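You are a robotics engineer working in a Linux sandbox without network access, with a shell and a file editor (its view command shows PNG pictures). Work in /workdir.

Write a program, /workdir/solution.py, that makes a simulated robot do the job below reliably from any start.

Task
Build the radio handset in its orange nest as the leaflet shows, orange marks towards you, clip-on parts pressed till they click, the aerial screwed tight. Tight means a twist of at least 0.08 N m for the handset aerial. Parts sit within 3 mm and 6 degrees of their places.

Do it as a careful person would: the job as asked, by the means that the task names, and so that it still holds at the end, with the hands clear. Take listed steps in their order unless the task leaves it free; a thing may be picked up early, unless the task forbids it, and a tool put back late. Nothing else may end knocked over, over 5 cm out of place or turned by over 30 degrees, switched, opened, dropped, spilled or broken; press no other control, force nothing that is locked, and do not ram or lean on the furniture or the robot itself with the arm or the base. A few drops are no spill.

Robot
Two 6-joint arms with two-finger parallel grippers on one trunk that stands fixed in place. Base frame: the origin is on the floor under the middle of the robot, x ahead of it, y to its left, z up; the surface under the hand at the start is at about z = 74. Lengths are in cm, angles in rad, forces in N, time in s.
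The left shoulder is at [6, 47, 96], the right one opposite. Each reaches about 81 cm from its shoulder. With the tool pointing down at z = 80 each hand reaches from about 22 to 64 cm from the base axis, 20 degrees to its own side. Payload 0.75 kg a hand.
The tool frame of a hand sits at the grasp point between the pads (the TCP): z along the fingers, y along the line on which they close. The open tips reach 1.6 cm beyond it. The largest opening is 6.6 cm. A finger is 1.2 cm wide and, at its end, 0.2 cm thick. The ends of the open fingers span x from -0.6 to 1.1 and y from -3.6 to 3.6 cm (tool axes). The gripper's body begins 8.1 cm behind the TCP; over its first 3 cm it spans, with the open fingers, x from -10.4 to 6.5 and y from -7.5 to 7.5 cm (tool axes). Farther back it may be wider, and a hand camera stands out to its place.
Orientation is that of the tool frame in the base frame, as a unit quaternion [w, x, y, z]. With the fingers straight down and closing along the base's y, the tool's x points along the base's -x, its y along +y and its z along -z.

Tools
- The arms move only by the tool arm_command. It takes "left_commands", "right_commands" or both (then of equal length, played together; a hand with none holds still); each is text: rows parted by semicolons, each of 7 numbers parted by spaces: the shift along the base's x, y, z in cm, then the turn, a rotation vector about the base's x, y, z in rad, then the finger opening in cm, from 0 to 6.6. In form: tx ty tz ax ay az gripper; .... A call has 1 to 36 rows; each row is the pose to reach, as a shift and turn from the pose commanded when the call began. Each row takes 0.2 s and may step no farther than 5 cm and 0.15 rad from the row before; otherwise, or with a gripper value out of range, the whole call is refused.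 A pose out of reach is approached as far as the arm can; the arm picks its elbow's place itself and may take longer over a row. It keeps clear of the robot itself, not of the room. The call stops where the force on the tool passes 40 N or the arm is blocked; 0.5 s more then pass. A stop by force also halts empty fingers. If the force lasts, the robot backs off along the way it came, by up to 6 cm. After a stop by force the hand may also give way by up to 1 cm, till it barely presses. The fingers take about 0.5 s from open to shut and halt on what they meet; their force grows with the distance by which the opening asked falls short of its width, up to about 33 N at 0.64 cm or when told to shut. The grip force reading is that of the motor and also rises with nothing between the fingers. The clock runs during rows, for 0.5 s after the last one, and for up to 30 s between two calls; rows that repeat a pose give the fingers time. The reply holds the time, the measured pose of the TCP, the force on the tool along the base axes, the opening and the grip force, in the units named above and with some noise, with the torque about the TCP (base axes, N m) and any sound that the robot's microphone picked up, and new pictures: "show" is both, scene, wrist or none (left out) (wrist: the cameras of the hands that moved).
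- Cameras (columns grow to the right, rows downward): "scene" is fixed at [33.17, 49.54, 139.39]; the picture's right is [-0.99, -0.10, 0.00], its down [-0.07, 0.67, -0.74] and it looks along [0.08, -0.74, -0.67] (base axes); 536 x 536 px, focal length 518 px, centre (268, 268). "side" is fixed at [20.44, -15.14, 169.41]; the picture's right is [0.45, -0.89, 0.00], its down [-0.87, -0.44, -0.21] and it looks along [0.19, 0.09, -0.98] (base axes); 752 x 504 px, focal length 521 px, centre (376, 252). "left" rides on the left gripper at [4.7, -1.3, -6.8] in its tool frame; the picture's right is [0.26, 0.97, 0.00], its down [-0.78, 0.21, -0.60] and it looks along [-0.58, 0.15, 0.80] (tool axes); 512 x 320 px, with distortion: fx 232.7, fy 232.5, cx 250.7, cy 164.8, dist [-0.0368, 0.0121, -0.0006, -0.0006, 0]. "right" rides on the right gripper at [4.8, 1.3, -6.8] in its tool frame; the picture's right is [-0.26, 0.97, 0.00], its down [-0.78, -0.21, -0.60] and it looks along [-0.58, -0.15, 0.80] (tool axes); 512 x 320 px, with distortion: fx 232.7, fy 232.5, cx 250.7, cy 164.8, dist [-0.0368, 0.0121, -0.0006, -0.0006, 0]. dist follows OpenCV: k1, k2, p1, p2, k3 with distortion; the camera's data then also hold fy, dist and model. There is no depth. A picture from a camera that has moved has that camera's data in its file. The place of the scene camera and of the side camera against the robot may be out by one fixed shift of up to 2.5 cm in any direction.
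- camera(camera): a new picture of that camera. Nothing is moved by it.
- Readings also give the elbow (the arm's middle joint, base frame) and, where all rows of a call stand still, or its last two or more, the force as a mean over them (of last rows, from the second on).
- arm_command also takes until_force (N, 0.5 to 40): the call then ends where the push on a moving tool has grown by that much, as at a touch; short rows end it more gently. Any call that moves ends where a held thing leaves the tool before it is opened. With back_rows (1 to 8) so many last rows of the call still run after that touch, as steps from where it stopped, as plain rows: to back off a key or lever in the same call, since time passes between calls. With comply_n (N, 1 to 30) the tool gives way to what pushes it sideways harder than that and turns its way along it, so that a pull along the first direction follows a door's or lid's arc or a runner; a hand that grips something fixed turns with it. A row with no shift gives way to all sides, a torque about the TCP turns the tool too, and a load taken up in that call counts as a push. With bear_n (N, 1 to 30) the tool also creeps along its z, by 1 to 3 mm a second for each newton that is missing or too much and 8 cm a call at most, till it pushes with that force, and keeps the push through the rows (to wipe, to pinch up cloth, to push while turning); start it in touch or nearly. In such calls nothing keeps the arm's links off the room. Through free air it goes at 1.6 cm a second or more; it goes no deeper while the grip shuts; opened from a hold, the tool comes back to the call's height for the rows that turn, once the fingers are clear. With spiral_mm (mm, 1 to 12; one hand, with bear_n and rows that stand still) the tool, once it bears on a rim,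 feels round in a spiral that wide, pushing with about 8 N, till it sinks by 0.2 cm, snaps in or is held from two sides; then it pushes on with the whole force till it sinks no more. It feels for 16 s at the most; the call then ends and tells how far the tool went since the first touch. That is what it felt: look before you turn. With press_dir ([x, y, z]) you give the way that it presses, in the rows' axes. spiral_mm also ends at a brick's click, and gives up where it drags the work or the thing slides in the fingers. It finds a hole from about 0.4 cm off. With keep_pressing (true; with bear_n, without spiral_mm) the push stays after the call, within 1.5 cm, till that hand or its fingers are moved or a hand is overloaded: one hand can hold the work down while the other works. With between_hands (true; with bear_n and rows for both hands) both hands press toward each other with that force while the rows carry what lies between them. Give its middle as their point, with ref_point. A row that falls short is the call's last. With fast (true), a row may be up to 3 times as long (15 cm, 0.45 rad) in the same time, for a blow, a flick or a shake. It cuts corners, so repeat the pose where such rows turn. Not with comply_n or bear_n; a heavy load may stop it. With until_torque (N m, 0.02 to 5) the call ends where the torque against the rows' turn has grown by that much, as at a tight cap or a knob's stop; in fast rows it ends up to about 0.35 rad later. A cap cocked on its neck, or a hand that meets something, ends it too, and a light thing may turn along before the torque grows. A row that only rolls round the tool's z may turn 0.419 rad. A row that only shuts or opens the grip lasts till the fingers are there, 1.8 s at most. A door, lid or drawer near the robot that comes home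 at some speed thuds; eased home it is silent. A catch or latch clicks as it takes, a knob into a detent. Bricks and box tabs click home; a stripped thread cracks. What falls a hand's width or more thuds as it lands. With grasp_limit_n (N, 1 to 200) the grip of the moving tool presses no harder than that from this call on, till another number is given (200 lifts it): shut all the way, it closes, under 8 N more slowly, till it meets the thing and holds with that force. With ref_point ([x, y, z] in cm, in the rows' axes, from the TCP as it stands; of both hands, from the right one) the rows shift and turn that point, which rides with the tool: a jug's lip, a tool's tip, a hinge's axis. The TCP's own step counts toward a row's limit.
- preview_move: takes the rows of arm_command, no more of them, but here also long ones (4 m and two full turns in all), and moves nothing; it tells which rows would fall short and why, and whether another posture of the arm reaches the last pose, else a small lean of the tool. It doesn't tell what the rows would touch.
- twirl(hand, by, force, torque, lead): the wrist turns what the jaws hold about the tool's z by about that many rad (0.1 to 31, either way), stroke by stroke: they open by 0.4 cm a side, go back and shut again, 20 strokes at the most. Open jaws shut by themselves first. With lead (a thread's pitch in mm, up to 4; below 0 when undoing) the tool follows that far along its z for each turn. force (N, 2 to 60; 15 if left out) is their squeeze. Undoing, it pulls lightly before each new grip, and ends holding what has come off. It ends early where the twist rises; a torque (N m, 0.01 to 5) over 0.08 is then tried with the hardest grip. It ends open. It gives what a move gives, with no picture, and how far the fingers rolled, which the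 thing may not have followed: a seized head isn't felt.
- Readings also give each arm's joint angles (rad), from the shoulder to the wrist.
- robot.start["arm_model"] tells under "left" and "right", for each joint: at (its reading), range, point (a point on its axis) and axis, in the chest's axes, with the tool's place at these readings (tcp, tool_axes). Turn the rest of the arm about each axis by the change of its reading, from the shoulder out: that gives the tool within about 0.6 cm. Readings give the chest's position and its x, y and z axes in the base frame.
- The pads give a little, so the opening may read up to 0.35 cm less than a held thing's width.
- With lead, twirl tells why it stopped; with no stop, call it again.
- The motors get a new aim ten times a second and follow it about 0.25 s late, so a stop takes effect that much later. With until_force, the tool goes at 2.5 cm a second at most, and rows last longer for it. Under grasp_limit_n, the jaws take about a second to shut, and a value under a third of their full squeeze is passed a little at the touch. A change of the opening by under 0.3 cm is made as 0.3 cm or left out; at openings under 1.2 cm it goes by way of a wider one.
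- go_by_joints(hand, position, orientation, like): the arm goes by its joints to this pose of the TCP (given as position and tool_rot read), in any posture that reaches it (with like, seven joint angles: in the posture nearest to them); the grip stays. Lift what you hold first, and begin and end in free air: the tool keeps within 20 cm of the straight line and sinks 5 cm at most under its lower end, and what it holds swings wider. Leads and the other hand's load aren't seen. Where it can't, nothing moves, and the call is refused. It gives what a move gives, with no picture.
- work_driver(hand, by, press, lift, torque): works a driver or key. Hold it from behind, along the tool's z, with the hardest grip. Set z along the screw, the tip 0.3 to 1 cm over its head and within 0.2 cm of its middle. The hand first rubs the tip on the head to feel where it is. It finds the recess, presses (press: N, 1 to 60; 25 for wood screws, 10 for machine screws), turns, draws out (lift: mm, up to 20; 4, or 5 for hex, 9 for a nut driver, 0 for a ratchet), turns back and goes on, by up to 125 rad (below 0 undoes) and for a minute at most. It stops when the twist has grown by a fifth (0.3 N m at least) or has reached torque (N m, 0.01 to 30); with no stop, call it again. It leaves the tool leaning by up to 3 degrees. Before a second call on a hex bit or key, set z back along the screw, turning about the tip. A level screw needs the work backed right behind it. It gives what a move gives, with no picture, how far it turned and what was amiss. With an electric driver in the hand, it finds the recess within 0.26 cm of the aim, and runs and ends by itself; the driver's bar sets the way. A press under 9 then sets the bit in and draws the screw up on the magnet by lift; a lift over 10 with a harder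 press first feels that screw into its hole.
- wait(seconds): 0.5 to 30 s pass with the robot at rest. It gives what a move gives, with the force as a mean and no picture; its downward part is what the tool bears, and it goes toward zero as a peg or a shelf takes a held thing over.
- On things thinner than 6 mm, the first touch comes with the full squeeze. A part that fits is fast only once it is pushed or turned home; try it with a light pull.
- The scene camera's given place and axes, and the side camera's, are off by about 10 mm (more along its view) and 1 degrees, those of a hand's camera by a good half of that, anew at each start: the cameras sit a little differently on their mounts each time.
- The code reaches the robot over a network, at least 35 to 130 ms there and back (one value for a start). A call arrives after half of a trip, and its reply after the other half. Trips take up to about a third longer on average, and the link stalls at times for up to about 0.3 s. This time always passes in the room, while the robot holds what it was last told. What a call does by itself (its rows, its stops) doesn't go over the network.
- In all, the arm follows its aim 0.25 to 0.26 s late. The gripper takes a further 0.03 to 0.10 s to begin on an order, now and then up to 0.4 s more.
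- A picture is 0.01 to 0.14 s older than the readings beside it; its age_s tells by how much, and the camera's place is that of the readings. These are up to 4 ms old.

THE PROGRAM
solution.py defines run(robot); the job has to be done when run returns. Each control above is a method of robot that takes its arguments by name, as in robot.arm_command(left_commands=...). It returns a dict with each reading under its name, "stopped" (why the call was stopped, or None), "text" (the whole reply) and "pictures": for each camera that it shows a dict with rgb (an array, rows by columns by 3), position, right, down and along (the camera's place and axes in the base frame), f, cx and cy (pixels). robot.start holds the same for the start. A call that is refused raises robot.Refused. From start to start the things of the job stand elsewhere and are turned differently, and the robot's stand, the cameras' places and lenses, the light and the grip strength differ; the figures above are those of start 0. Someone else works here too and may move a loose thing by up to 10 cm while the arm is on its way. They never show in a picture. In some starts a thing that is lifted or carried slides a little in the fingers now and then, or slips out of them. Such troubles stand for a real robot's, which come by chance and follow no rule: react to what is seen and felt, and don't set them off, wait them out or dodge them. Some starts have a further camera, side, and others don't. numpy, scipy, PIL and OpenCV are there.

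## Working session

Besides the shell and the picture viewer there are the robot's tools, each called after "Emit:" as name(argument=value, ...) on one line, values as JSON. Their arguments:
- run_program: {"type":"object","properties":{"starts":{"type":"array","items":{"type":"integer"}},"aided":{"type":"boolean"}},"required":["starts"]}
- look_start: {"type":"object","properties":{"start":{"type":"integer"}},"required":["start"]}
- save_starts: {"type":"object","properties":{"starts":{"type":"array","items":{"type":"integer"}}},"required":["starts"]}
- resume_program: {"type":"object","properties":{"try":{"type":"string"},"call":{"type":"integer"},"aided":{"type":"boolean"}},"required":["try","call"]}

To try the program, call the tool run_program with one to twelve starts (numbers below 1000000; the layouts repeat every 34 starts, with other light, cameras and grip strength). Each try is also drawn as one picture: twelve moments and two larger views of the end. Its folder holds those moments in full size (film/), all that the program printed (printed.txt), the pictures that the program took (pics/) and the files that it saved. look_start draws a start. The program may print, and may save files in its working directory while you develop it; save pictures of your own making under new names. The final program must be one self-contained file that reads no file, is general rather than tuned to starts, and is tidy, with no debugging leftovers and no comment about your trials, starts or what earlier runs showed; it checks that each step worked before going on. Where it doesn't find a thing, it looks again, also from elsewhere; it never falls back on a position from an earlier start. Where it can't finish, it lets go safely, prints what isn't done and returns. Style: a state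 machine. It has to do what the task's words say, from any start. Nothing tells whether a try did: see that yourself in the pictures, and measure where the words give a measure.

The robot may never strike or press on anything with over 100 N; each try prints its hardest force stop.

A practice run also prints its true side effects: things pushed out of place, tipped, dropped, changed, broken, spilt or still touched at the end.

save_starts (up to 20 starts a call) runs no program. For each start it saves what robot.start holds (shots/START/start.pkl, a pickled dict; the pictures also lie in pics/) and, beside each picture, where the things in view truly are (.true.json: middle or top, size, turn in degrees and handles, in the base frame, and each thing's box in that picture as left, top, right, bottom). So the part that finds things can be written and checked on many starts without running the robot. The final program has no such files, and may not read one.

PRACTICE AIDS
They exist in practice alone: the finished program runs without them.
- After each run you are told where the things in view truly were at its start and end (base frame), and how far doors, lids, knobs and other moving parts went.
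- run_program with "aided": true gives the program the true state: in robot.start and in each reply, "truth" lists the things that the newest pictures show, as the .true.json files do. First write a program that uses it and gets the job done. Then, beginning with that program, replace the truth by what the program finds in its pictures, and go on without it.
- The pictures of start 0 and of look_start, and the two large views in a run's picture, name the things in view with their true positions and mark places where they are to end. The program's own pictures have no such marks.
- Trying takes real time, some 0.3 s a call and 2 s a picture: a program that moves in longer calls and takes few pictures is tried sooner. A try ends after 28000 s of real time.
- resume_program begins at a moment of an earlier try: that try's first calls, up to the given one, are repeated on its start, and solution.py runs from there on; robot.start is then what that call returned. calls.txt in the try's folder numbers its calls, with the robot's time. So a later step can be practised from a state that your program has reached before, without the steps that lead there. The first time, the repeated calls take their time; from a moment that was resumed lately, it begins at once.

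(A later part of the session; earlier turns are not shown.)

```bash
cd /workdir; cat src/00_head.py src/10_geom.py src/20_parts.py
```

```text
"""Builds the radio handset in its nest. Lengths are in cm, angles in rad, forces in N."""

from dataclasses import dataclass, field
from functools import cached_property
from itertools import product

import cv2
import numpy as np
from scipy.spatial import ConvexHull
from scipy.spatial.transform import Rotation

PAINTS = ['plain', 'dark', 'light', 'orange', 'yellow', 'green', 'blue', 'red', 'screw']
PIXEL_ORIGIN = 0.5
# ---------------------------------------------------------------- geometry

X, Y, Z = np.eye(3)


def turn(vector):
    """Rotation matrix of a rotation vector."""
    return cv2.Rodrigues(np.asarray(vector, float))[0]


def rotvec(matrix):
    return Rotation.from_matrix(matrix).as_rotvec()


def frame(rotation=np.eye(3), place=(0, 0, 0)):
    out = np.eye(4)
    out[:3, :3], out[:3, 3] = rotation, place
    return out


def shift(x=0.0, y=0.0, z=0.0):
    return frame(place=(x, y, z))


def inverse(pose):
    back = pose[:3, :3].T
    return frame(back, -back @ pose[:3, 3])


def apply(pose, points):
    return np.asarray(points, float) @ pose[:3, :3].T + pose[:3, 3]


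def squared_up(matrix):
    u, _, v = np.linalg.svd(matrix)
    return u @ v


def unit(vector):
    return vector / (np.linalg.norm(vector, axis=-1, keepdims=True) + 1e-12)


def nudge(pose, step):
    """The pose after a turn and a shift, both in its own axes."""
    return pose @ frame(turn(step[:3]), step[3:])


def gap(pose, other):
    """The step that nudges pose to other."""
    between = inverse(pose) @ other
    return np.r_[rotvec(between[:3, :3]), between[:3, 3]]


def angle_between(a, b):
    return float(np.arccos(np.clip(unit(a) @ unit(b), -1, 1)))


def aligning(a, b):
    """The least rotation that takes direction a to direction b."""
    return turn(unit(np.cross(a, b)) * angle_between(a, b))


def spun(pose, angle, about):
    """The pose after a turn about the upright line through a point."""
    rotation = turn(angle * Z)
    return frame(rotation, about - rotation @ about) @ pose


def heading(pose):
    return float(np.arctan2(pose[1, 0], pose[0, 0]))


def wrapped(angle):
    return (angle + np.pi) % (2 * np.pi) - np.pi


class Shape:
    """A rigid thing as convex solids, which hide, and as points on edges, which are matched."""

    SPACING = 0.16

    def __init__(self):
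        self.solids, self.corners, self.rows, self.dots = [], [], [], []

    def edge(self, a, b, one, other, paint, crease=1.0):
        """An edge between faces with the normals one and other; crease 0 shows only as an outline."""
        a, b = np.asarray(a, float), np.asarray(b, float)
        count = max(1, int(round(np.linalg.norm(b - a) / self.SPACING)))
        for k in (np.arange(count) + 0.5) / count:
            self.rows.append(np.r_[a + k * (b - a), unit(b - a), one, other, crease, PAINTS.index(paint)])

    def solid(self, corners):
        corners = np.asarray(corners, float)
        self.corners.append(corners)
        self.solids.append(np.unique(ConvexHull(corners).equations.round(6), axis=0))
        return self

    def box(self, xs, ys, zs, paint, crease=1.0, solid=True):
        spans = np.array([sorted(xs), sorted(ys), sorted(zs)], float)
        if solid:
            self.solid(list(product(*spans)))
        for along, i, j in product(range(3), (0, 1), (0, 1)) if paint else ():
            first, second = (along + 1) % 3, (along + 2) % 3
            a, b, one, other = np.zeros((4, 3))
            a[along], b[along] = spans[along]
            a[first] = b[first] = spans[first, i]
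            a[second] = b[second] = spans[second, j]
            one[first], other[second] = 2 * i - 1, 2 * j - 1
            self.edge(a, b, one, other, paint, crease)
        return self

    def lathe(self, x, y, profile, paint, crease=1.0):
        """A convex turned solid about an upright axis; the profile lists (radius, height) from below."""
        profile = np.array(profile, float)
        sides = 32 if profile[:, 0].max() > 0.45 else 16
        around = np.arange(sides + 1) * 2 * np.pi / sides
        spoke = np.c_[np.cos(around), np.sin(around), 0 * around]
        middle = unit(spoke[:-1] + spoke[1:])
        base = np.array([x, y, 0.0])
        self.solid([base + r * s + z * Z for r, z in profile for s in spoke[:-1:sides // 16]])
        slopes = [(0, -1), *unit(np.diff(profile, axis=0)[:, ::-1] * [1, -1]), (0, 1)]
        for k, (r, z) in enumerate(profile):
            below, above = slopes[k], slopes[k + 1]
            for s in range(sides):
                normal = above[0] * middle[s] + above[1] * Z
                self.rows.append(np.r_[base + r * middle[s] + z * Z, np.cross(Z, middle[s]),
                                       below[0] * middle[s] + below[1] * Z, normal, crease, PAINTS.index(paint)])
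                if k + 1 < len(profile):
                    self.edge(base + r * spoke[s] + z * Z, base + profile[k + 1, 0] * spoke[s] + profile[k + 1, 1] * Z,
                              above[0] * middle[s - 1] + above[1] * Z, normal, paint, 0.0)
        return self

    def patch(self, outline, normal, paint):
        """A flat mark or the mouth of a hole."""
        outline = np.asarray(outline, float)
        for a, b in zip(outline, np.roll(outline, -1, axis=0)):
            outward = unit(np.cross(b - a, normal))
            self.edge(a, b, normal, outward * np.sign(outward @ (a - outline.mean(axis=0))), paint, -1.0)
        return self

    def disc(self, x, y, z, radius, paint, normal=Z):
        around = np.linspace(0, 2 * np.pi, max(12, int(32 * radius)), endpoint=False)
        radius /= np.cos(np.pi / len(around))
        return self.patch(np.c_[x + radius * np.cos(around), y + radius * np.sin(around), z + 0 * around], normal, paint)

    def dot(self, paint, normal, *points):
        """Places on the surface that have this paint."""
        self.dots += [np.r_[point, normal, PAINTS.index(paint)] for point in points]
        return self

    def rim(self, x, y, half_x, half_y, thickness, zs, paint, crease=1.0):
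        """Four walls round an opening of these half sizes."""
        for k in (-1, 1):
            self.box((x + k * half_x, x + k * (half_x + thickness)),
                     (y - half_y - thickness, y + half_y + thickness), zs, paint, crease)
            self.box((x - half_x, x + half_x), (y + k * half_y, y + k * (half_y + thickness)), zs, paint, crease)
        return self

    def add(self, other, pose=np.eye(4)):
        rows = np.array(other.rows).reshape(-1, 14)
        rows[:, :12] = (rows[:, :12].reshape(-1, 3) @ pose[:3, :3].T).reshape(-1, 12)
        rows[:, :3] += pose[:3, 3]
        self.rows = [*self.rows, *rows]
        self.corners += [apply(pose, c) for c in other.corners]
        self.solids += [planes @ inverse(pose) for planes in other.solids]
        return self

    @cached_property
    def table(self):
        return np.array(self.rows).reshape(-1, 14)

    @cached_property
    def hull(self):
        corners = np.vstack(self.corners)
        return corners[ConvexHull(corners).vertices]

    @cached_property
    def centre(self):
        return (self.hull.min(axis=0) + self.hull.max(axis=0)) / 2

    def holds(self, points, grow=0.0):
        """Which of the points lie inside the solids, grown by so much."""
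        inside = np.zeros(points.shape[:-1], bool)
        for corners, planes in zip(self.corners, self.solids):
            near = ((points > corners.min(axis=0) - grow) & (points < corners.max(axis=0) + grow)).all(axis=-1)
            inside[near] |= (points[near] @ planes[:, :3].T + planes[:, 3] < grow).all(axis=1)
        return inside

    def hides(self, eye, points, grow=-0.012):
        """Which of the points the solids, grown by so much, hide from the eye."""
        if not self.solids:
            return np.zeros(len(points), bool)
        planes = np.vstack(self.solids).astype(np.float32)
        starts = np.cumsum([0] + [len(s) for s in self.solids[:-1]])
        height = (planes[:, :3] @ eye + planes[:, 3] - grow).astype(np.float32)[:, None]
        rate = planes[:, :3] @ (points - eye).T.astype(np.float32)
        crossing = -height / np.where(np.abs(rate) < 1e-9, np.float32(1e-9), rate)
        enter = np.maximum.reduceat(np.where(rate <= -1e-9, crossing, np.float32(0)), starts)
        leave = np.minimum.reduceat(np.where(rate > -1e-9, crossing, np.float32(1)), starts)
        return (enter < leave).any(axis=0)
# ---------------------------------------------------------------- the kit
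# A part's own axes: x to the user's right, -y towards the user, z up from its underside.

NEST_TOP, CASE_FLOOR, CASE_TOP, BOARD_TOP, COVER_TOP, SHAFT_TOP = 0.4, 0.2, 1.15, 1.2, 3.2, 2.6
STICK_X, STUD, LENS_PIN, BUTTON_PIN, SOCKET = 4.2, (0, 1.5), (-1.3, -1.4), (1.1, -1.3), (0, 1.1)
UPRIGHT, ON_SIDE, ON_EDGE, UPSIDE_DOWN = np.eye(3), turn(np.pi / 2 * X), turn(np.pi / 2 * Y), turn(np.pi * X)
ROUND = 24


def nest_shape():
    shape = Shape().box((-9.2, 9.2), (-4.37, 4.37), (0, NEST_TOP), 'orange')
    fence = (NEST_TOP, NEST_TOP + 0.3)
    for i in (-1, 1):
        shape.box((i * 7.1, i * 7.45), (-3.33, 3.33), fence, 'plain', 0.6)
        for j in (-1, 1):
            shape.box((i * 4.67, i * 7.1), (j * 2.96, j * 3.33), fence, 'plain', 0.6)
            shape.disc(i * 8.6, j * 3.71, NEST_TOP + 0.02, 0.27, 'screw')
    return shape.dot('orange', Z, *product((-8, 0, 8), (-2, 2), [NEST_TOP]))


def marked(shape, half, low, high):
    outline = [(-half, -2.91, low), (half, -2.91, low), (half, -2.91, high), (-half, -2.91, high)]
    return shape.patch(outline, -Y, 'orange').dot('orange', -Y, *product((-1, 0, 1), [-2.91], [(low + high) / 2]))


def case_shape():
    shape = Shape().box((-7, 7), (-2.9, 2.9), (0, CASE_FLOOR), None)
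    shape.rim(0, 0, 6.75, 2.65, 0.25, (CASE_FLOOR, CASE_TOP), None)
    shape.box((-7, 7), (-2.9, 2.9), (0, CASE_TOP), 'dark', solid=False)
    shape.box((-6.75, 6.75), (-2.65, 2.65), (CASE_FLOOR, CASE_TOP), 'plain', solid=False)
    shape.rim(0, 0, 2.35, 1.38, 0.16, (CASE_FLOOR, CASE_FLOOR + 0.32), 'plain', 0.6)
    for k in (-1, 1):
        shape.box((k * 4.62, k * 6.75), (-2.65, 2.65), (CASE_FLOOR, 1.12), 'plain')
        shape.lathe(k * 5.72, 1.29, [(0.32, 1.12), (0.32, 1.45)], 'light')
        shape.dot('light', Z, *product([k * 5.72], (1.2, 1.38), [1.45])).dot('dark', Z, (k * 5.72, -1.29, 1.12))
    shape.dot('dark', Z, (-3.5, 0, CASE_FLOOR), (3.5, 0, CASE_FLOOR)).dot('dark', Y, *product((-1, 0, 1), [2.9], [0.7]))
    return marked(shape, 1.9, 0.38, 1.08)


def battery_shape():
    shape = Shape().box((-2.4, 2.03), (-1.27, 1.27), (0.03, 1.67), 'orange', 0.5)
    terminals = Shape().lathe(-0.85, 0.62, [(0.35, 2.03), (0.35, 2.4)], 'plain').lathe(-0.85, -0.62, [(0.27, 2.03), (0.27, 2.4)], 'plain')
    shape.add(terminals, frame(ON_EDGE)).dot('orange', Z, *product((-2, 1.7), (-0.9, 0.9), [1.67]))
    return shape.dot('orange', -X, *product([-2.4], (-0.62, 0.62), [0.85])).dot('orange', -Z, (0, 0, 0.03)).dot(
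        'orange', Y, (0, 1.27, 0.85)).dot('orange', -Y, (0, -1.27, 0.85))


def board_shape():
    top = BOARD_TOP
    shape = Shape().box((-6.4, 6.4), (-2.3, 2.3), (top - 0.13, top), 'green')
    for k, paint in ((-1, 'blue'), (1, 'yellow')):
        shape.rim(k * STICK_X, 0, 1.35, 1.35, 0.21, (top, top + 0.27), paint)
        shape.box((k * 4.84, k * 6.4), (-2.25, 2.25), (0, top - 0.13), 'plain')
        shape.dot(paint, Z, *product((k * STICK_X - 1.45, k * STICK_X + 1.45), (-1.45, 1.45), [top + 0.27]))
    shape.rim(*SOCKET, 0.67, 0.42, 0.22, (top, top + 0.31), 'dark')
    shape.lathe(*BUTTON_PIN, [(0.3, top), (0.3, top + 0.28)], 'dark')
    return shape.dot('green', Z, *product((-STICK_X, -1.8, 1.8, STICK_X), (-0.5, 0.5), [top]))


def crystal_shape():
    return Shape().box((-0.65, 0.65), (-0.4, 0.4), (0, 1.4), 'plain')


def stick_shape(paint):
    shape = Shape().box((-1.3, 1.3), (-1.3, 1.3), (0, 1.25), paint, 0.6).lathe(0, 0, [(0.94, 1.25), (0.6, 1.87)], 'dark', 0.5)
    shape.lathe(0, 0, [(0.44, 1.87), (0.44, SHAFT_TOP)], 'plain', 0.5).lathe(0, 0, [(0.29, SHAFT_TOP), (0.29, 3.1)], 'plain', 0.5)
    for out in (X, Y, -X, -Y):
        shape.dot(paint, out, 1.3 * out + 0.6 * Z).dot('dark', unit(out + 0.5 * Z), 0.77 * out + 1.56 * Z)
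    return shape.dot(paint, -Z, (0, 0, 0))


def cover_shape():
    top = COVER_TOP
    shape = Shape().box((-7, 7), (-2.9, 2.9), (0, top), 'plain')
    for x, y, radius in ((-STICK_X, 0, 1.075), (STICK_X, 0, 1.075), (*BUTTON_PIN, 0.7)):
        shape.disc(x, y, top, radius, 'dark').dot('dark', Z, (x, y, top))
    shape.lathe(*LENS_PIN, [(0.29, top), (0.29, top + 0.3)], 'dark').lathe(*STUD, [(0.23, top), (0.23, top + 0.8)], 'plain')
    shape.dot('light', Z, (-1.1, 1.3, top), (1.3, 1.4, top), (-6.2, 0, top), (6.2, 0, top))
    return marked(shape, 1.6, 0.03, 0.65)


def knob_shape(profile, paint, bore):
    radius, height = profile[0][0], profile[-1][1]
    shape = Shape().lathe(0, 0, profile, paint, 0).disc(0, 0, 0, bore, 'dark', -Z)
    for out in (X, Y, -X, -Y):
        shape.dot(paint, out, radius * out + 0.4 * height * Z)
        shape.dot(paint, Z, 0.1 * out + height * Z).dot('dark', -Z, 0.1 * out)
    return shape


def aerial_shape():
    shape = Shape().lathe(0, 0, [(0.95, 0), (0.95, 1.95), (0.28, 2.62)], 'dark', 0)
    shape.lathe(0, 0, [(0.28, 2.62), (0.28, 8.14)], 'dark', 0).lathe(0, 0, [(0.37, 8.14), (0.37, 8.95)], 'dark', 0)
    for out in (X, Y, -X, -Y):
        shape.dot('dark', out, 0.95 * out + Z, 0.28 * out + 5 * Z, 0.37 * out + 8.5 * Z)
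    return shape.dot('dark', Z, 8.95 * Z)


@dataclass
class Hold:
    """Two opposite faces to pinch: the axis that joins them, the box between them, and points to pinch at."""
    axis: int
    spans: tuple
    points: list
    cost: float = 0.0


@dataclass(eq=False)
class Part:
    """A part of the kit, and what is known of it. It meets its host from entry above its seat on."""
    name: str
    shape: Shape
    host: str
    seat: np.ndarray
    entry: float
    symmetry: int
    rests: tuple
    holds: list
    pose: np.ndarray = None
    doubt: float = 1.0
    fitted: bool = False

    @property
    def middle(self):
        return apply(self.pose, self.shape.centre)

    def resting(self, rotation, place):
        """The pose with this rotation in which the part stands on a point."""
        offset = rotation @ self.shape.centre
        offset[2] = (self.shape.hull @ rotation[2]).min()
        return frame(rotation, place - offset)


def kit():
    """The parts in the leaflet's order."""
    board = NEST_TOP + 1.12
    deck, cover = board + BOARD_TOP, NEST_TOP + CASE_TOP
    roof = cover + COVER_TOP
    tumbling = (UPRIGHT, ON_SIDE, UPSIDE_DOWN)

    def along(xs, z):
        return [(x, 0, z) for x in xs]

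    def round_hold(radius, low, high, cost=0.0, x=0.0, y=0.0):
        return Hold(1, ((x - 0.25, x + 0.25), (y - radius, y + radius), (low, high)),
                    [(x, y, z) for z in np.linspace(low, high, int((high - low) / 0.35) + 2)[1:-1]], cost)

    def stick(paint, x):
        return Part(f'{paint} stick', stick_shape(paint), 'board', shift(x, 0, deck), 0.3, 4, (ON_SIDE, UPRIGHT),
                    [Hold(1, ((-1.3, 1.3), (-1.3, 1.3), (0, 1.25)), along((0,), 0.6) + along((-0.5, 0, 0.5), 0.9))])

    def cap(paint, x):
        return Part(f'{paint} cap', knob_shape([(0.89, 0), (0.89, 1.15), (0.8, 1.36)], paint, 0.35), f'{paint} stick',
                    shift(x, 0, deck + SHAFT_TOP), 0.55, ROUND, tumbling, [round_hold(0.9, 0, 1.2)])

    return [
        Part('case', case_shape(), 'nest', shift(0, 0, NEST_TOP), 0.35, 1, (UPRIGHT,),
             [Hold(1, ((-7, 7), (-2.9, 2.9), (0, CASE_TOP)), along((-3, -1.5, 0, 1.5, 3), 0.6))]),
        Part('battery', battery_shape(), 'case', shift(0, 0, NEST_TOP + CASE_FLOOR), 0.35, 1, tumbling,
             [Hold(1, ((-2.4, 2.0), (-1.3, 1.3), (0.1, 1.6)), along((-1, 0, 1), 0.9)),
              Hold(0, ((-2.4, 2.4), (-1.0, 1.0), (0.5, 1.2)), along((0,), 0.85), 3.0),
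              Hold(2, ((-2.4, 2.0), (-1.2, 1.2), (0, 1.7)), along((0,), 0.85), 1.0)]),
        Part('board', board_shape(), 'case', shift(0, 0, board), 0.4, 1, (UPRIGHT,),
             [Hold(1, ((-6.4, 6.4), (-2.3, 2.3), (0.85, 1.4)), along((-3, -1.5, 0, 1.5, 3), 1.13))]),
        Part('button', knob_shape([(0.59, 0), (0.59, 2.15), (0.43, 2.48)], 'green', 0.38), 'board', shift(*BUTTON_PIN, deck),
             0.32, ROUND, (ON_SIDE, UPRIGHT, UPSIDE_DOWN), [round_hold(0.6, 0, 2.2)]),
        Part('crystal', crystal_shape(), 'board', shift(*SOCKET, deck), 0.35, 2, (ON_SIDE, UPRIGHT, ON_EDGE),
             [Hold(0, ((-0.65, 0.65), (-0.4, 0.4), (0, 1.4)), along((0,), 0.7) + along((0,), 1.0)),
              Hold(1, ((-0.65, 0.65), (-0.4, 0.4), (0, 1.4)), along((0,), 0.7) + along((0,), 1.0)),
              Hold(2, ((-0.65, 0.65), (-0.4, 0.4), (0, 1.4)), along((0,), 0.7))]),
        stick('blue', -STICK_X), stick('yellow', STICK_X),
        Part('cover', cover_shape(), 'board', shift(0, 0, cover), 1.2, 1, (UPRIGHT,),
             [Hold(1, ((-7, 7), (-2.9, 2.9), (0, COVER_TOP)), along((-5, -3, -1.5, 0, 1.5, 3, 5), 2.0))]),
        Part('aerial', aerial_shape(), 'cover', shift(*STUD, roof), 0.85, ROUND, (UPRIGHT, ON_SIDE),
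             [round_hold(0.95, 0, 1.95), round_hold(0.28, 3.2, 5.0, 3.0)]),
        Part('lens', knob_shape([(0.6, 0), (0.6, 0.8), (0.47, 1.13), (0.2, 1.33)], 'red', 0.35), 'cover', shift(*LENS_PIN, roof),
             0.32, ROUND, tumbling, [round_hold(0.6, 0, 1.0)]),
        cap('blue', -STICK_X), cap('yellow', STICK_X)]
```

```bash
cd /workdir; cat src/30_vision.py src/35_hand.py src/40_arm.py
```

```text
# ---------------------------------------------------------------- matching shapes to pictures

# What rises across an outline towards the inside of a thing of each paint, as weights of red, green and blue.
RISES = np.array([(0, 0, 0), (-.33, -.33, -.33), (.33, .33, .33), (1, -.2, -.8), (.55, .45, -1), (-.8, 1, -.2),
                  (-.65, -.35, 1), (1, -.6, -.4), (-.8, .1, 1)], np.float32)


class View:
    """One picture, white-balanced, with its lens."""

    def __init__(self, picture):
        rgb = np.asarray(picture['rgb'], np.float32)
        coarse = cv2.resize(rgb, None, fx=0.125, fy=0.125, interpolation=cv2.INTER_AREA).reshape(-1, 3)
        grey = coarse[np.ptp(coarse, axis=1) < 0.3 * coarse.max(axis=1)]
        grey = grey if len(grey) > 50 else coarse
        bright = grey[grey.sum(axis=1) >= np.percentile(grey.sum(axis=1), 70)]
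        self.rgb = rgb / np.maximum(np.median(bright, axis=0), 1).astype(np.float32)
        self.size = np.array(rgb.shape[1::-1])
        self.focal = np.array([picture['f'], picture.get('fy', picture['f'])], float)
        self.middle = np.array([picture['cx'], picture['cy']], float) - PIXEL_ORIGIN
        self.lens = np.array(picture.get('dist', np.zeros(5)), float)
        self.told = frame(squared_up(np.array([picture[k] for k in ('right', 'down', 'along')], float).T),
                          picture['position'])
        self.pose = self.told
        self.blocked = np.zeros(rgb.shape[:2], np.uint8)

    def project(self, points):
        """Pixels of points that are given in the camera's axes."""
        flat = points[..., :2] / np.maximum(points[..., 2:], 0.3)
        x, y = flat[..., 0], flat[..., 1]
        k1, k2, p1, p2 = self.lens[:4]
        r2 = np.minimum(x * x + y * y, 3.0)
        scale = 1 + r2 * (k1 + r2 * k2)
        bent = np.stack([x * scale + 2 * p1 * x * y + p2 * (r2 + 2 * x * x),
                         y * scale + 2 * p2 * x * y + p1 * (r2 + 2 * y * y)], -1)
        return bent * self.focal + self.middle

    def rays(self, pixels):
        matrix = np.array([[self.focal[0], 0, self.middle[0]], [0, self.focal[1], self.middle[1]], [0, 0, 1]])
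        flat = cv2.undistortPoints(np.asarray(pixels, float).reshape(-1, 1, 2), matrix, self.lens).reshape(-1, 2)
        return np.c_[flat, np.ones(len(flat))]

    def on_level(self, pixels, z):
        """Where the rays through these pixels meet the level z."""
        rays = self.rays(pixels) @ self.pose[:3, :3].T
        return self.pose[:3, 3] + rays * ((z - self.pose[2, 3]) / np.minimum(rays[:, 2:], -1e-3))

    def shows(self, pixels, border=3):
        inside = ((pixels >= border) & (pixels <= self.size - 1 - border)).all(axis=-1)
        spots = np.clip(np.round(pixels), 0, self.size - 1).astype(int)
        return inside & (self.blocked[spots[..., 1], spots[..., 0]] == 0)

    def sample(self, pixels, image=None):
        pixels = np.asarray(pixels, np.float32)
        flat = pixels.reshape(len(pixels), -1, 2)
        out = cv2.remap(self.rgb if image is None else image, flat, None, cv2.INTER_LINEAR, borderMode=cv2.BORDER_REPLICATE)
        return out.reshape(pixels.shape[:-1] + out.shape[2:])

    @cached_property
    def slopes(self):
        """The picture's gradient against its local brightness: rows, columns, direction, colour."""
        soft = cv2.GaussianBlur(self.rgb, (0, 0), 1.2)
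        level = cv2.GaussianBlur(self.rgb.max(axis=2), (0, 0), 3)[..., None] + 0.15
        return np.stack([cv2.Sobel(soft, cv2.CV_32F, *d, scale=0.125) / level for d in ((1, 0), (0, 1))], 2)


@dataclass
class Edges:
    """The edge points of a shape that a view should show."""
    index: np.ndarray
    points: np.ndarray
    pixels: np.ndarray
    normals: np.ndarray
    rises: np.ndarray
    weights: np.ndarray


@dataclass
class Match:
    """A shape's pose in the camera's axes, the share and number of edge points that agree, and their information."""
    pose: np.ndarray
    share: float = 0.0
    count: float = 0.0
    information: np.ndarray = field(default_factory=lambda: np.zeros((6, 6)))


def visible_edges(view, shape, pose, screens=(), most=700):
    """screens are other (shape, pose) that may stand in front."""
    table, eye = shape.table, inverse(pose)[:3, 3]
    sight = unit(eye - table[:, :3])
    one, other = (sight * table[:, 6:9]).sum(axis=1), (sight * table[:, 9:12]).sum(axis=1)
    crease = table[:, 12]
    outline = ((one > 0) != (other > 0)) & (crease >= 0)
    keep = outline | ((crease > 0) & (one > 0.05) & (other > 0.05)) | ((crease < 0) & (one > 0.15))
    keep &= np.abs((sight * table[:, 3:6]).sum(axis=1)) < 0.95
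    seen = apply(pose, table[:, :3])
    index = np.flatnonzero(keep & (seen[:, 2] > 2) & view.shows(view.project(seen)))
    index = index[::1 + len(index) // (3 * most)]
    index = index[~shape.hides(eye, table[index, :3] + 0.02 * sight[index])]
    for screen, place in screens:
        back = inverse(place)
        index = index[~screen.hides(back[:3, 3], apply(back, seen[index]), grow=0.1)]
    index = index[::1 + len(index) // most]
    rows, seen = table[index], seen[index]
    pixels = view.project(seen)
    along = view.project(seen + 0.01 * rows[:, 3:6] @ pose[:3, :3].T) - pixels
    normals = unit(along[:, ::-1] * [1, -1])
    outward = np.where(crease[index, None] < 0, rows[:, 9:12], rows[:, 6:9] + rows[:, 9:12])
    normals *= np.sign(((view.project(seen + 0.01 * outward @ pose[:3, :3].T) - pixels) * normals).sum(axis=1, keepdims=True))
    bounding = outline[index] | (crease[index] < 0)
    return Edges(index, rows[:, :3], pixels, normals, RISES[rows[:, 13].astype(int)] * bounding[:, None],
                 np.where(bounding, 1.0, 0.5 * crease[index]))


def edge_strength(slope, rises):
    """How well colour gradients along the outward normal suit an edge of that paint."""
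    plain = np.linalg.norm(slope, axis=-1) / np.sqrt(3)
    painted = -(slope * rises).sum(axis=-1)
    return np.where(rises.any(axis=-1), np.maximum(painted + 0.3 * plain, 0), plain)


def edge_offsets(view, edges, reach):
    """How far along its normal each edge truly lies, and how clear it is (0 to 1)."""
    step = 0.5 if reach < 4 else 1.0
    across = np.arange(-np.ceil(reach / step) * step - 1.5, np.ceil(reach / step) * step + 1.51, step)
    normals = edges.normals[:, None, None]
    spots = (edges.pixels[:, None, None] + across[None, :, None, None] * normals
             + np.array([-1.5, -0.5, 0.5, 1.5])[None, None, :, None] * normals[..., ::-1] * [1, -1])
    colours = view.sample(spots).mean(axis=2)
    span = int(round(2 / step))
    level = colours.max(axis=2).mean(axis=1)[:, None, None] + 0.15
    strength = edge_strength((colours[:, span:] - colours[:, :-span]) / level, edges.rises[:, None])
    before, here, after = strength[:, :-2], strength[:, 1:-1], strength[:, 2:]
    places = across[span // 2 + 1:-span // 2 - 1]
    peaks = np.where((here >= before) & (here > after), here, 0)
    best = (np.sqrt(peaks) * np.exp(-0.5 * (places / reach) ** 2)).argmax(axis=1)
    pick = np.arange(len(best)), best
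    bend = np.minimum(before[pick] - 2 * here[pick] + after[pick], -1e-6)
    offsets = places[best] + step * np.clip(0.5 * (before[pick] - after[pick]) / bend, -0.5, 0.5)
    clear = np.clip((peaks[pick] - 0.025) / 0.07, 0, 1)
    return offsets, clear * view.shows(edges.pixels + offsets[:, None] * edges.normals, 2)


def edge_jacobian(view, edges, pose):
    """How each edge moves along its normal as the pose is nudged."""
    seen = apply(pose, edges.points)
    scaled = edges.normals * view.focal / seen[:, 2:]
    pull = np.c_[scaled, -(scaled * seen[:, :2]).sum(axis=1) / seen[:, 2]] @ pose[:3, :3]
    return np.c_[np.cross(edges.points, pull), pull]


def firmness(pose, axes, turns, shifts, about=(0, 0, 0)):
    """Information that holds a pose within these spreads, along axes (given like the pose), about a point of its own."""
    own = pose[:3, :3].T @ axes
    mix = np.zeros((6, 6))
    mix[:3, :3] = mix[3:, 3:] = own.T
    mix[3:, :3] = own.T @ np.cross(np.eye(3), np.asarray(about, float)).T
    return mix.T @ np.diag(1 / np.square(np.r_[np.broadcast_to(turns, 3), np.broadcast_to(shifts, 3)])) @ mix


def refine(view, shape, pose, prior, firm, screens=(), reaches=(6, 4, 2.5, 1.5, 1.5)):
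    """Moves the pose till the shape's edges lie on the picture's, held towards the prior by firm."""
    match = Match(pose)
    for reach in reaches:
        edges = visible_edges(view, shape, pose, screens)
        if len(edges.index) < 8:
            return Match(pose)
        offsets, clear = edge_offsets(view, edges, reach)
        jacobian = edge_jacobian(view, edges, pose)
        pulled, step = gap(pose, prior), np.zeros(6)
        spread = 0.5 + 0.2 * reach
        for width in (1.5 * reach, reach, max(0.6 * reach, 1.0)):
            left = offsets - jacobian @ step
            weights = clear * edges.weights / (1 + (2 * left / width) ** 2) ** 2 / spread ** 2
            information = jacobian.T @ (jacobian * weights[:, None])
            step = np.linalg.solve(information + firm, jacobian.T @ (weights * offsets) + firm @ pulled)
        pose = nudge(pose, step)
        agree = (edges.weights * clear * np.exp(-0.5 * ((offsets - jacobian @ step) / 0.7) ** 2)).sum()
        match = Match(pose, agree / edges.weights.sum(), agree, information)
    return match


def slide_search(view, shape, pose, radius, screens=(), swing=False):
    """The best fit among sideways shifts by up to radius pixels, as (score, pose); with swing the camera turns instead."""
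    edges = visible_edges(view, shape, pose, screens, most=160)
    if len(edges.index) < 8:
        return 0.0, pose
    span = np.arange(-(radius // 2) * 2, radius + 1, 2)
    moves = np.stack(np.meshgrid(span, span), -1).reshape(-1, 2)
    spots = edges.pixels[:, None] + moves
    cells = np.clip(np.round(spots), 0, view.size - 1).astype(int)
    slope = np.einsum('nmdc,nd->nmc', view.slopes[cells[..., 1], cells[..., 0]], edges.normals.astype(np.float32))
    strength = np.tanh(edge_strength(slope, edges.rises[:, None]) / 0.05)
    scores = edges.weights @ np.where(view.shows(spots), strength, 0.2) / edges.weights.sum()
    best = (scores - 0.04 * (moves ** 2).sum(axis=1) / radius ** 2).argmax()
    middle = apply(pose, edges.points).mean(axis=0)
    ray = view.rays(view.project(middle) + moves[best])[0]
    if swing:
        return scores[best], frame(aligning(middle, ray)) @ pose
    return scores[best], shift(*(ray * middle[2] - middle)) @ pose
# ---------------------------------------------------------------- the gripper

TIP = 1.6
PAD_X = 0.34
# Sections of a finger: z, then its span along x and, from the pad outwards, along y.
FINGER = np.array([(TIP, -0.154, 0.833, 0.0, 0.162), (-0.9, -1.019, 1.343, 0.232, 1.245), (-2.2, -1.6, 1.6, 0.25, 1.85),
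                   (-5.5, -3.4, 1.6, 0.25, 2.0)])
KNUCKLE = np.array([(-3.0, -1.0, 1.8, 0.6, 3.4), (-5.5, -3.0, 2.0, 0.6, 4.0)])


def section(row, width, side):
    z, x0, x1, y0, y1 = row
    return np.array([(x0, y0, z), (x1, y0, z), (x1, y1, z), (x0, y1, z)]) * [1, side, 1] + side * width / 2 * Y


def finger_shape(width):
    """The outlines of the fingers' ends."""
    shape = Shape()
    for side in (-1, 1):
        tip, root = (section(row, width, side) for row in FINGER[:2])
        shape.solid(np.vstack([tip, root]))
        normals = unit(np.cross(tip - root, np.roll(root, -1, axis=0) - root))
        normals *= np.sign((normals * (root - shape.corners[-1].mean(axis=0))).sum(axis=1, keepdims=True))
        for k in range(4):
            shape.edge(tip[k], root[k], normals[k - 1], normals[k], 'dark', 0)
            shape.edge(tip[k], tip[(k + 1) % 4], normals[k], Z, 'dark', 0)
    return shape


def block_fingers(view, mount, width):
    """Marks the pixels that the fingers cover."""
    for side, rows in product((-1, 1), (FINGER[:2], FINGER[1:3], FINGER[2:], KNUCKLE)):
        corners = np.vstack([section(row, width, side) for row in rows])
        pixels = view.project(apply(inverse(mount), corners))
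        cv2.fillConvexPoly(view.blocked, cv2.convexHull(np.round(pixels).astype(np.int32)), 1)
    view.blocked = cv2.dilate(view.blocked, cv2.getStructuringElement(cv2.MORPH_ELLIPSE, (7, 7)))


def find_mount(view, told, width):
    """Where the camera truly sits on the gripper, from the fingers in its picture."""
    shape, prior = finger_shape(width), inverse(told)
    firm = firmness(prior, np.eye(3), 0.006, [0.35, 0.35, 0.7], about=told[:3, 3])
    starts = sorted((slide_search(view, shape, shift(z=z) @ prior, 28) for z in np.arange(-1.6, 1.7, 0.4)), key=lambda s: -s[0])
    match = max((refine(view, shape, pose, prior, firm) for _, pose in starts[:3]), key=lambda m: m.share)
    return inverse(match.pose), match.share
# ---------------------------------------------------------------- the arms

SIDES = {'left': 1, 'right': -1}
UPPER_ARM, FOREARM, HAND = np.array([5.955, 0, 30.0]), 30.0, 19.97
CRANK = np.arctan2(UPPER_ARM[0], UPPER_ARM[2])
LOWEST = np.array([-2.9, -1.7, CRANK + 0.27, -2.9, 0.25, -2.93])
HIGHEST = np.array([2.9, 1.15, 2.9, 2.9, 2.08, 2.93])
DOWN = np.diag([-1.0, 1.0, -1.0])
WIDEST = 6.6

# The joints are springs (N m per rad) that sag under the arm's weight and stick within a band (rad).
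STIFFNESS = np.array([90.0, 225.0, 215.0, 48.0, 78.0, 20.0])
SAG_BY_TOOL = np.array([0, 0.15, 0.10, 0.35, 0.35, 0]) * 1e-3
SAG_BY_WRIST = np.array([0, 0.26, 0.23, 0, 0, 0]) * 1e-3
BAND = np.array([4.3, 2.5, 8.0, 1.5, 1.5, 3.5]) * 1e-3
BAND_BY_SAG = np.array([0, 0.5, 0, 0, 0, 0])


class Setback(Exception):
    """A step did not work out; the message says how."""


def spins(axis, angles):
    """Rotations about the y (1) or z (2) axis."""
    out = np.zeros(np.shape(angles) + (3, 3))
    a, b = (axis + 1) % 3, (axis + 2) % 3
    out[..., axis, axis] = 1
    out[..., a, a] = out[..., b, b] = np.cos(angles)
    out[..., b, a] = np.sin(angles)
    out[..., a, b] = -out[..., b, a]
    return out


class Linkage:
    """The geometry of one arm: waist, shoulder, elbow, forearm roll, wrist pitch, wrist roll."""

    def __init__(self, side, chest):
        self.shoulder = np.asarray(chest, float) + [6.0, 47.0 * SIDES[side], 0]
        self.signs = np.where([1, 0, 0, 1, 0, 1], -SIDES[side], 1)

    def chain(self, joints):
        """The tool's pose, and a point on and the direction of each joint's axis."""
        rotation, place, points, axes = np.eye(3), self.shoulder, [], []
        links = (0 * Z, UPPER_ARM, 0 * Z, FOREARM * Z, 0 * Z, HAND * Z)
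        for axis, sign, angle, link in zip((2, 1, 1, 2, 1, 2), self.signs, joints, links):
            rotation = rotation @ spins(axis, sign * angle)
            points.append(place)
            axes.append(sign * rotation[:, axis])
            place = place + rotation @ link
        return frame(rotation, place), np.array(points), np.array(axes)

    def tool(self, joints):
        return self.chain(joints)[0]

    def jacobian(self, joints, point=None):
        """How the tool turns, and how a point on it shifts, for each joint (base axes)."""
        tool, points, axes = self.chain(joints)
        return np.c_[axes, np.cross(axes, (tool[:3, 3] if point is None else point) - points)].T

    def solve(self, poses):
        """Joint angles for one tool pose or many; out of reach, the elbow comes out straight."""
        wrist = poses[..., :3, 3] - HAND * poses[..., :3, 2] - self.shoulder
        upper = np.linalg.norm(UPPER_ARM)
        bend = np.arccos(np.clip(((wrist ** 2).sum(axis=-1) - upper ** 2 - FOREARM ** 2) / (2 * upper * FOREARM), -1, 1))
        waist = np.arctan2(wrist[..., 1], wrist[..., 0])
        lean = (np.arctan2(np.hypot(wrist[..., 0], wrist[..., 1]), wrist[..., 2])
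                - np.arctan2(FOREARM * np.sin(bend), upper + FOREARM * np.cos(bend)))
        rest = np.swapaxes(spins(2, waist) @ spins(1, lean + bend), -1, -2) @ poses[..., :3, :3]
        return self.signs * np.stack([waist, lean - CRANK, bend + CRANK, np.arctan2(rest[..., 1, 2], rest[..., 0, 2]),
                                      np.arccos(np.clip(rest[..., 2, 2], -1, 1)),
                                      np.arctan2(rest[..., 2, 1], -rest[..., 2, 0])], -1)

    def sag(self, joints):
        tool, points, axes = self.chain(joints)
        return (SAG_BY_TOOL * np.cross(tool[:3, 3] - points, axes)[:, 2]
                + SAG_BY_WRIST * np.cross(points[4] - points, axes)[:, 2])


class Arm:
    """Moves one arm in the joint angles that its motors read, making up for sag and friction."""

    def __init__(self, robot, side):
        self.robot, self.side = robot, side
        self.linkage = Linkage(side, robot.start['chest position'])
        self.bias, self.lean = np.zeros(6), np.zeros(6)
        self.aim, self.opening = None, WIDEST
        self.sounds = []
        self.read(robot.start)

    def read(self, reply):
        self.reply = reply
        joints = np.delete(reply[self.side + '_joint angles'], 2)
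        missing = reply[self.side + '_position'] - self.linkage.tool(joints)[:3, 3]
        self.joints = joints + np.linalg.pinv(self.linkage.jacobian(joints)[3:]) @ missing
        self.width = reply[self.side + '_width']
        self.force = np.array(reply.get(self.side + '_mean force', reply[self.side + '_wrist_force']), float)
        if reply.get('sound'):
            self.sounds.append(str(reply['sound']))

    def regain(self):
        """Makes the commanded pose known again; for free air only."""
        aim = np.clip(self.joints - self.linkage.sag(self.joints), LOWEST - 0.1, HIGHEST + 0.1)
        pose = self.linkage.tool(aim)
        self.read(self.robot.go_by_joints(hand=self.side, position=pose[:3, 3].tolist(),
                                          orientation=np.roll(Rotation.from_matrix(pose[:3, :3]).as_quat(), 1).tolist(),
                                          like=np.insert(aim, 2, 0).tolist()))
        self.aim, self.bias, self.lean = aim, np.zeros(6), np.zeros(6)

    def aim_for(self, joints, lean):
        sag = self.linkage.sag(joints)
        return joints - sag - self.bias + lean * (BAND + BAND_BY_SAG * np.abs(sag))

    def send(self, aims, openings=None, **options):
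        """Commands these joint angles, a row each, or more rows where the step is too long for one."""
        rows, before = [], self.aim
        for aim, opening in zip(aims, np.broadcast_to(self.opening if openings is None else openings, len(aims))):
            step = np.linalg.norm(gap(self.linkage.tool(before), self.linkage.tool(aim)).reshape(2, 3), axis=1)
            count = int(max(step / [0.145, 4.8])) + 1
            rows += [(before + (aim - before) * k / count, opening) for k in range(1, count + 1)]
            before = aim
        while rows:
            now, rows = rows[:36], rows[36:]
            origin = self.linkage.tool(self.aim)
            poses = [self.linkage.tool(aim) for aim, _ in now]
            text = ';'.join(' '.join(f'{number:.5f}' for number in (*(pose - origin)[:3, 3],
                                                                    *rotvec(pose[:3, :3] @ origin[:3, :3].T), opening))
                            for pose, (_, opening) in zip(poses, now))
            self.read(self.robot.arm_command(**{self.side + '_commands': text}, **({} if rows else options)))
            self.aim, self.opening = now[-1]
            if self.reply['stopped']:
                self.aim = self.joints
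                raise Setback(f'the {self.side} arm was stopped: {self.reply["stopped"]}')

    def follow(self, path, openings=None, **options):
        """Goes through these joint angles, leaning on each joint the way that it has to go."""
        aims, before = [], self.joints
        for joints in path:
            self.lean = np.clip(self.lean + (joints - before) / 0.001, -1, 1)
            aims.append(self.aim_for(joints, self.lean))
            before = joints
        self.send(aims, openings, **options)

    def give(self, joints, force, point=None, torque=(0, 0, 0)):
        """By how much the joints yield when the tool pushes with this force at a point."""
        return self.linkage.jacobian(joints, point).T @ np.r_[torque, np.asarray(force) / 100] / STIFFNESS
```

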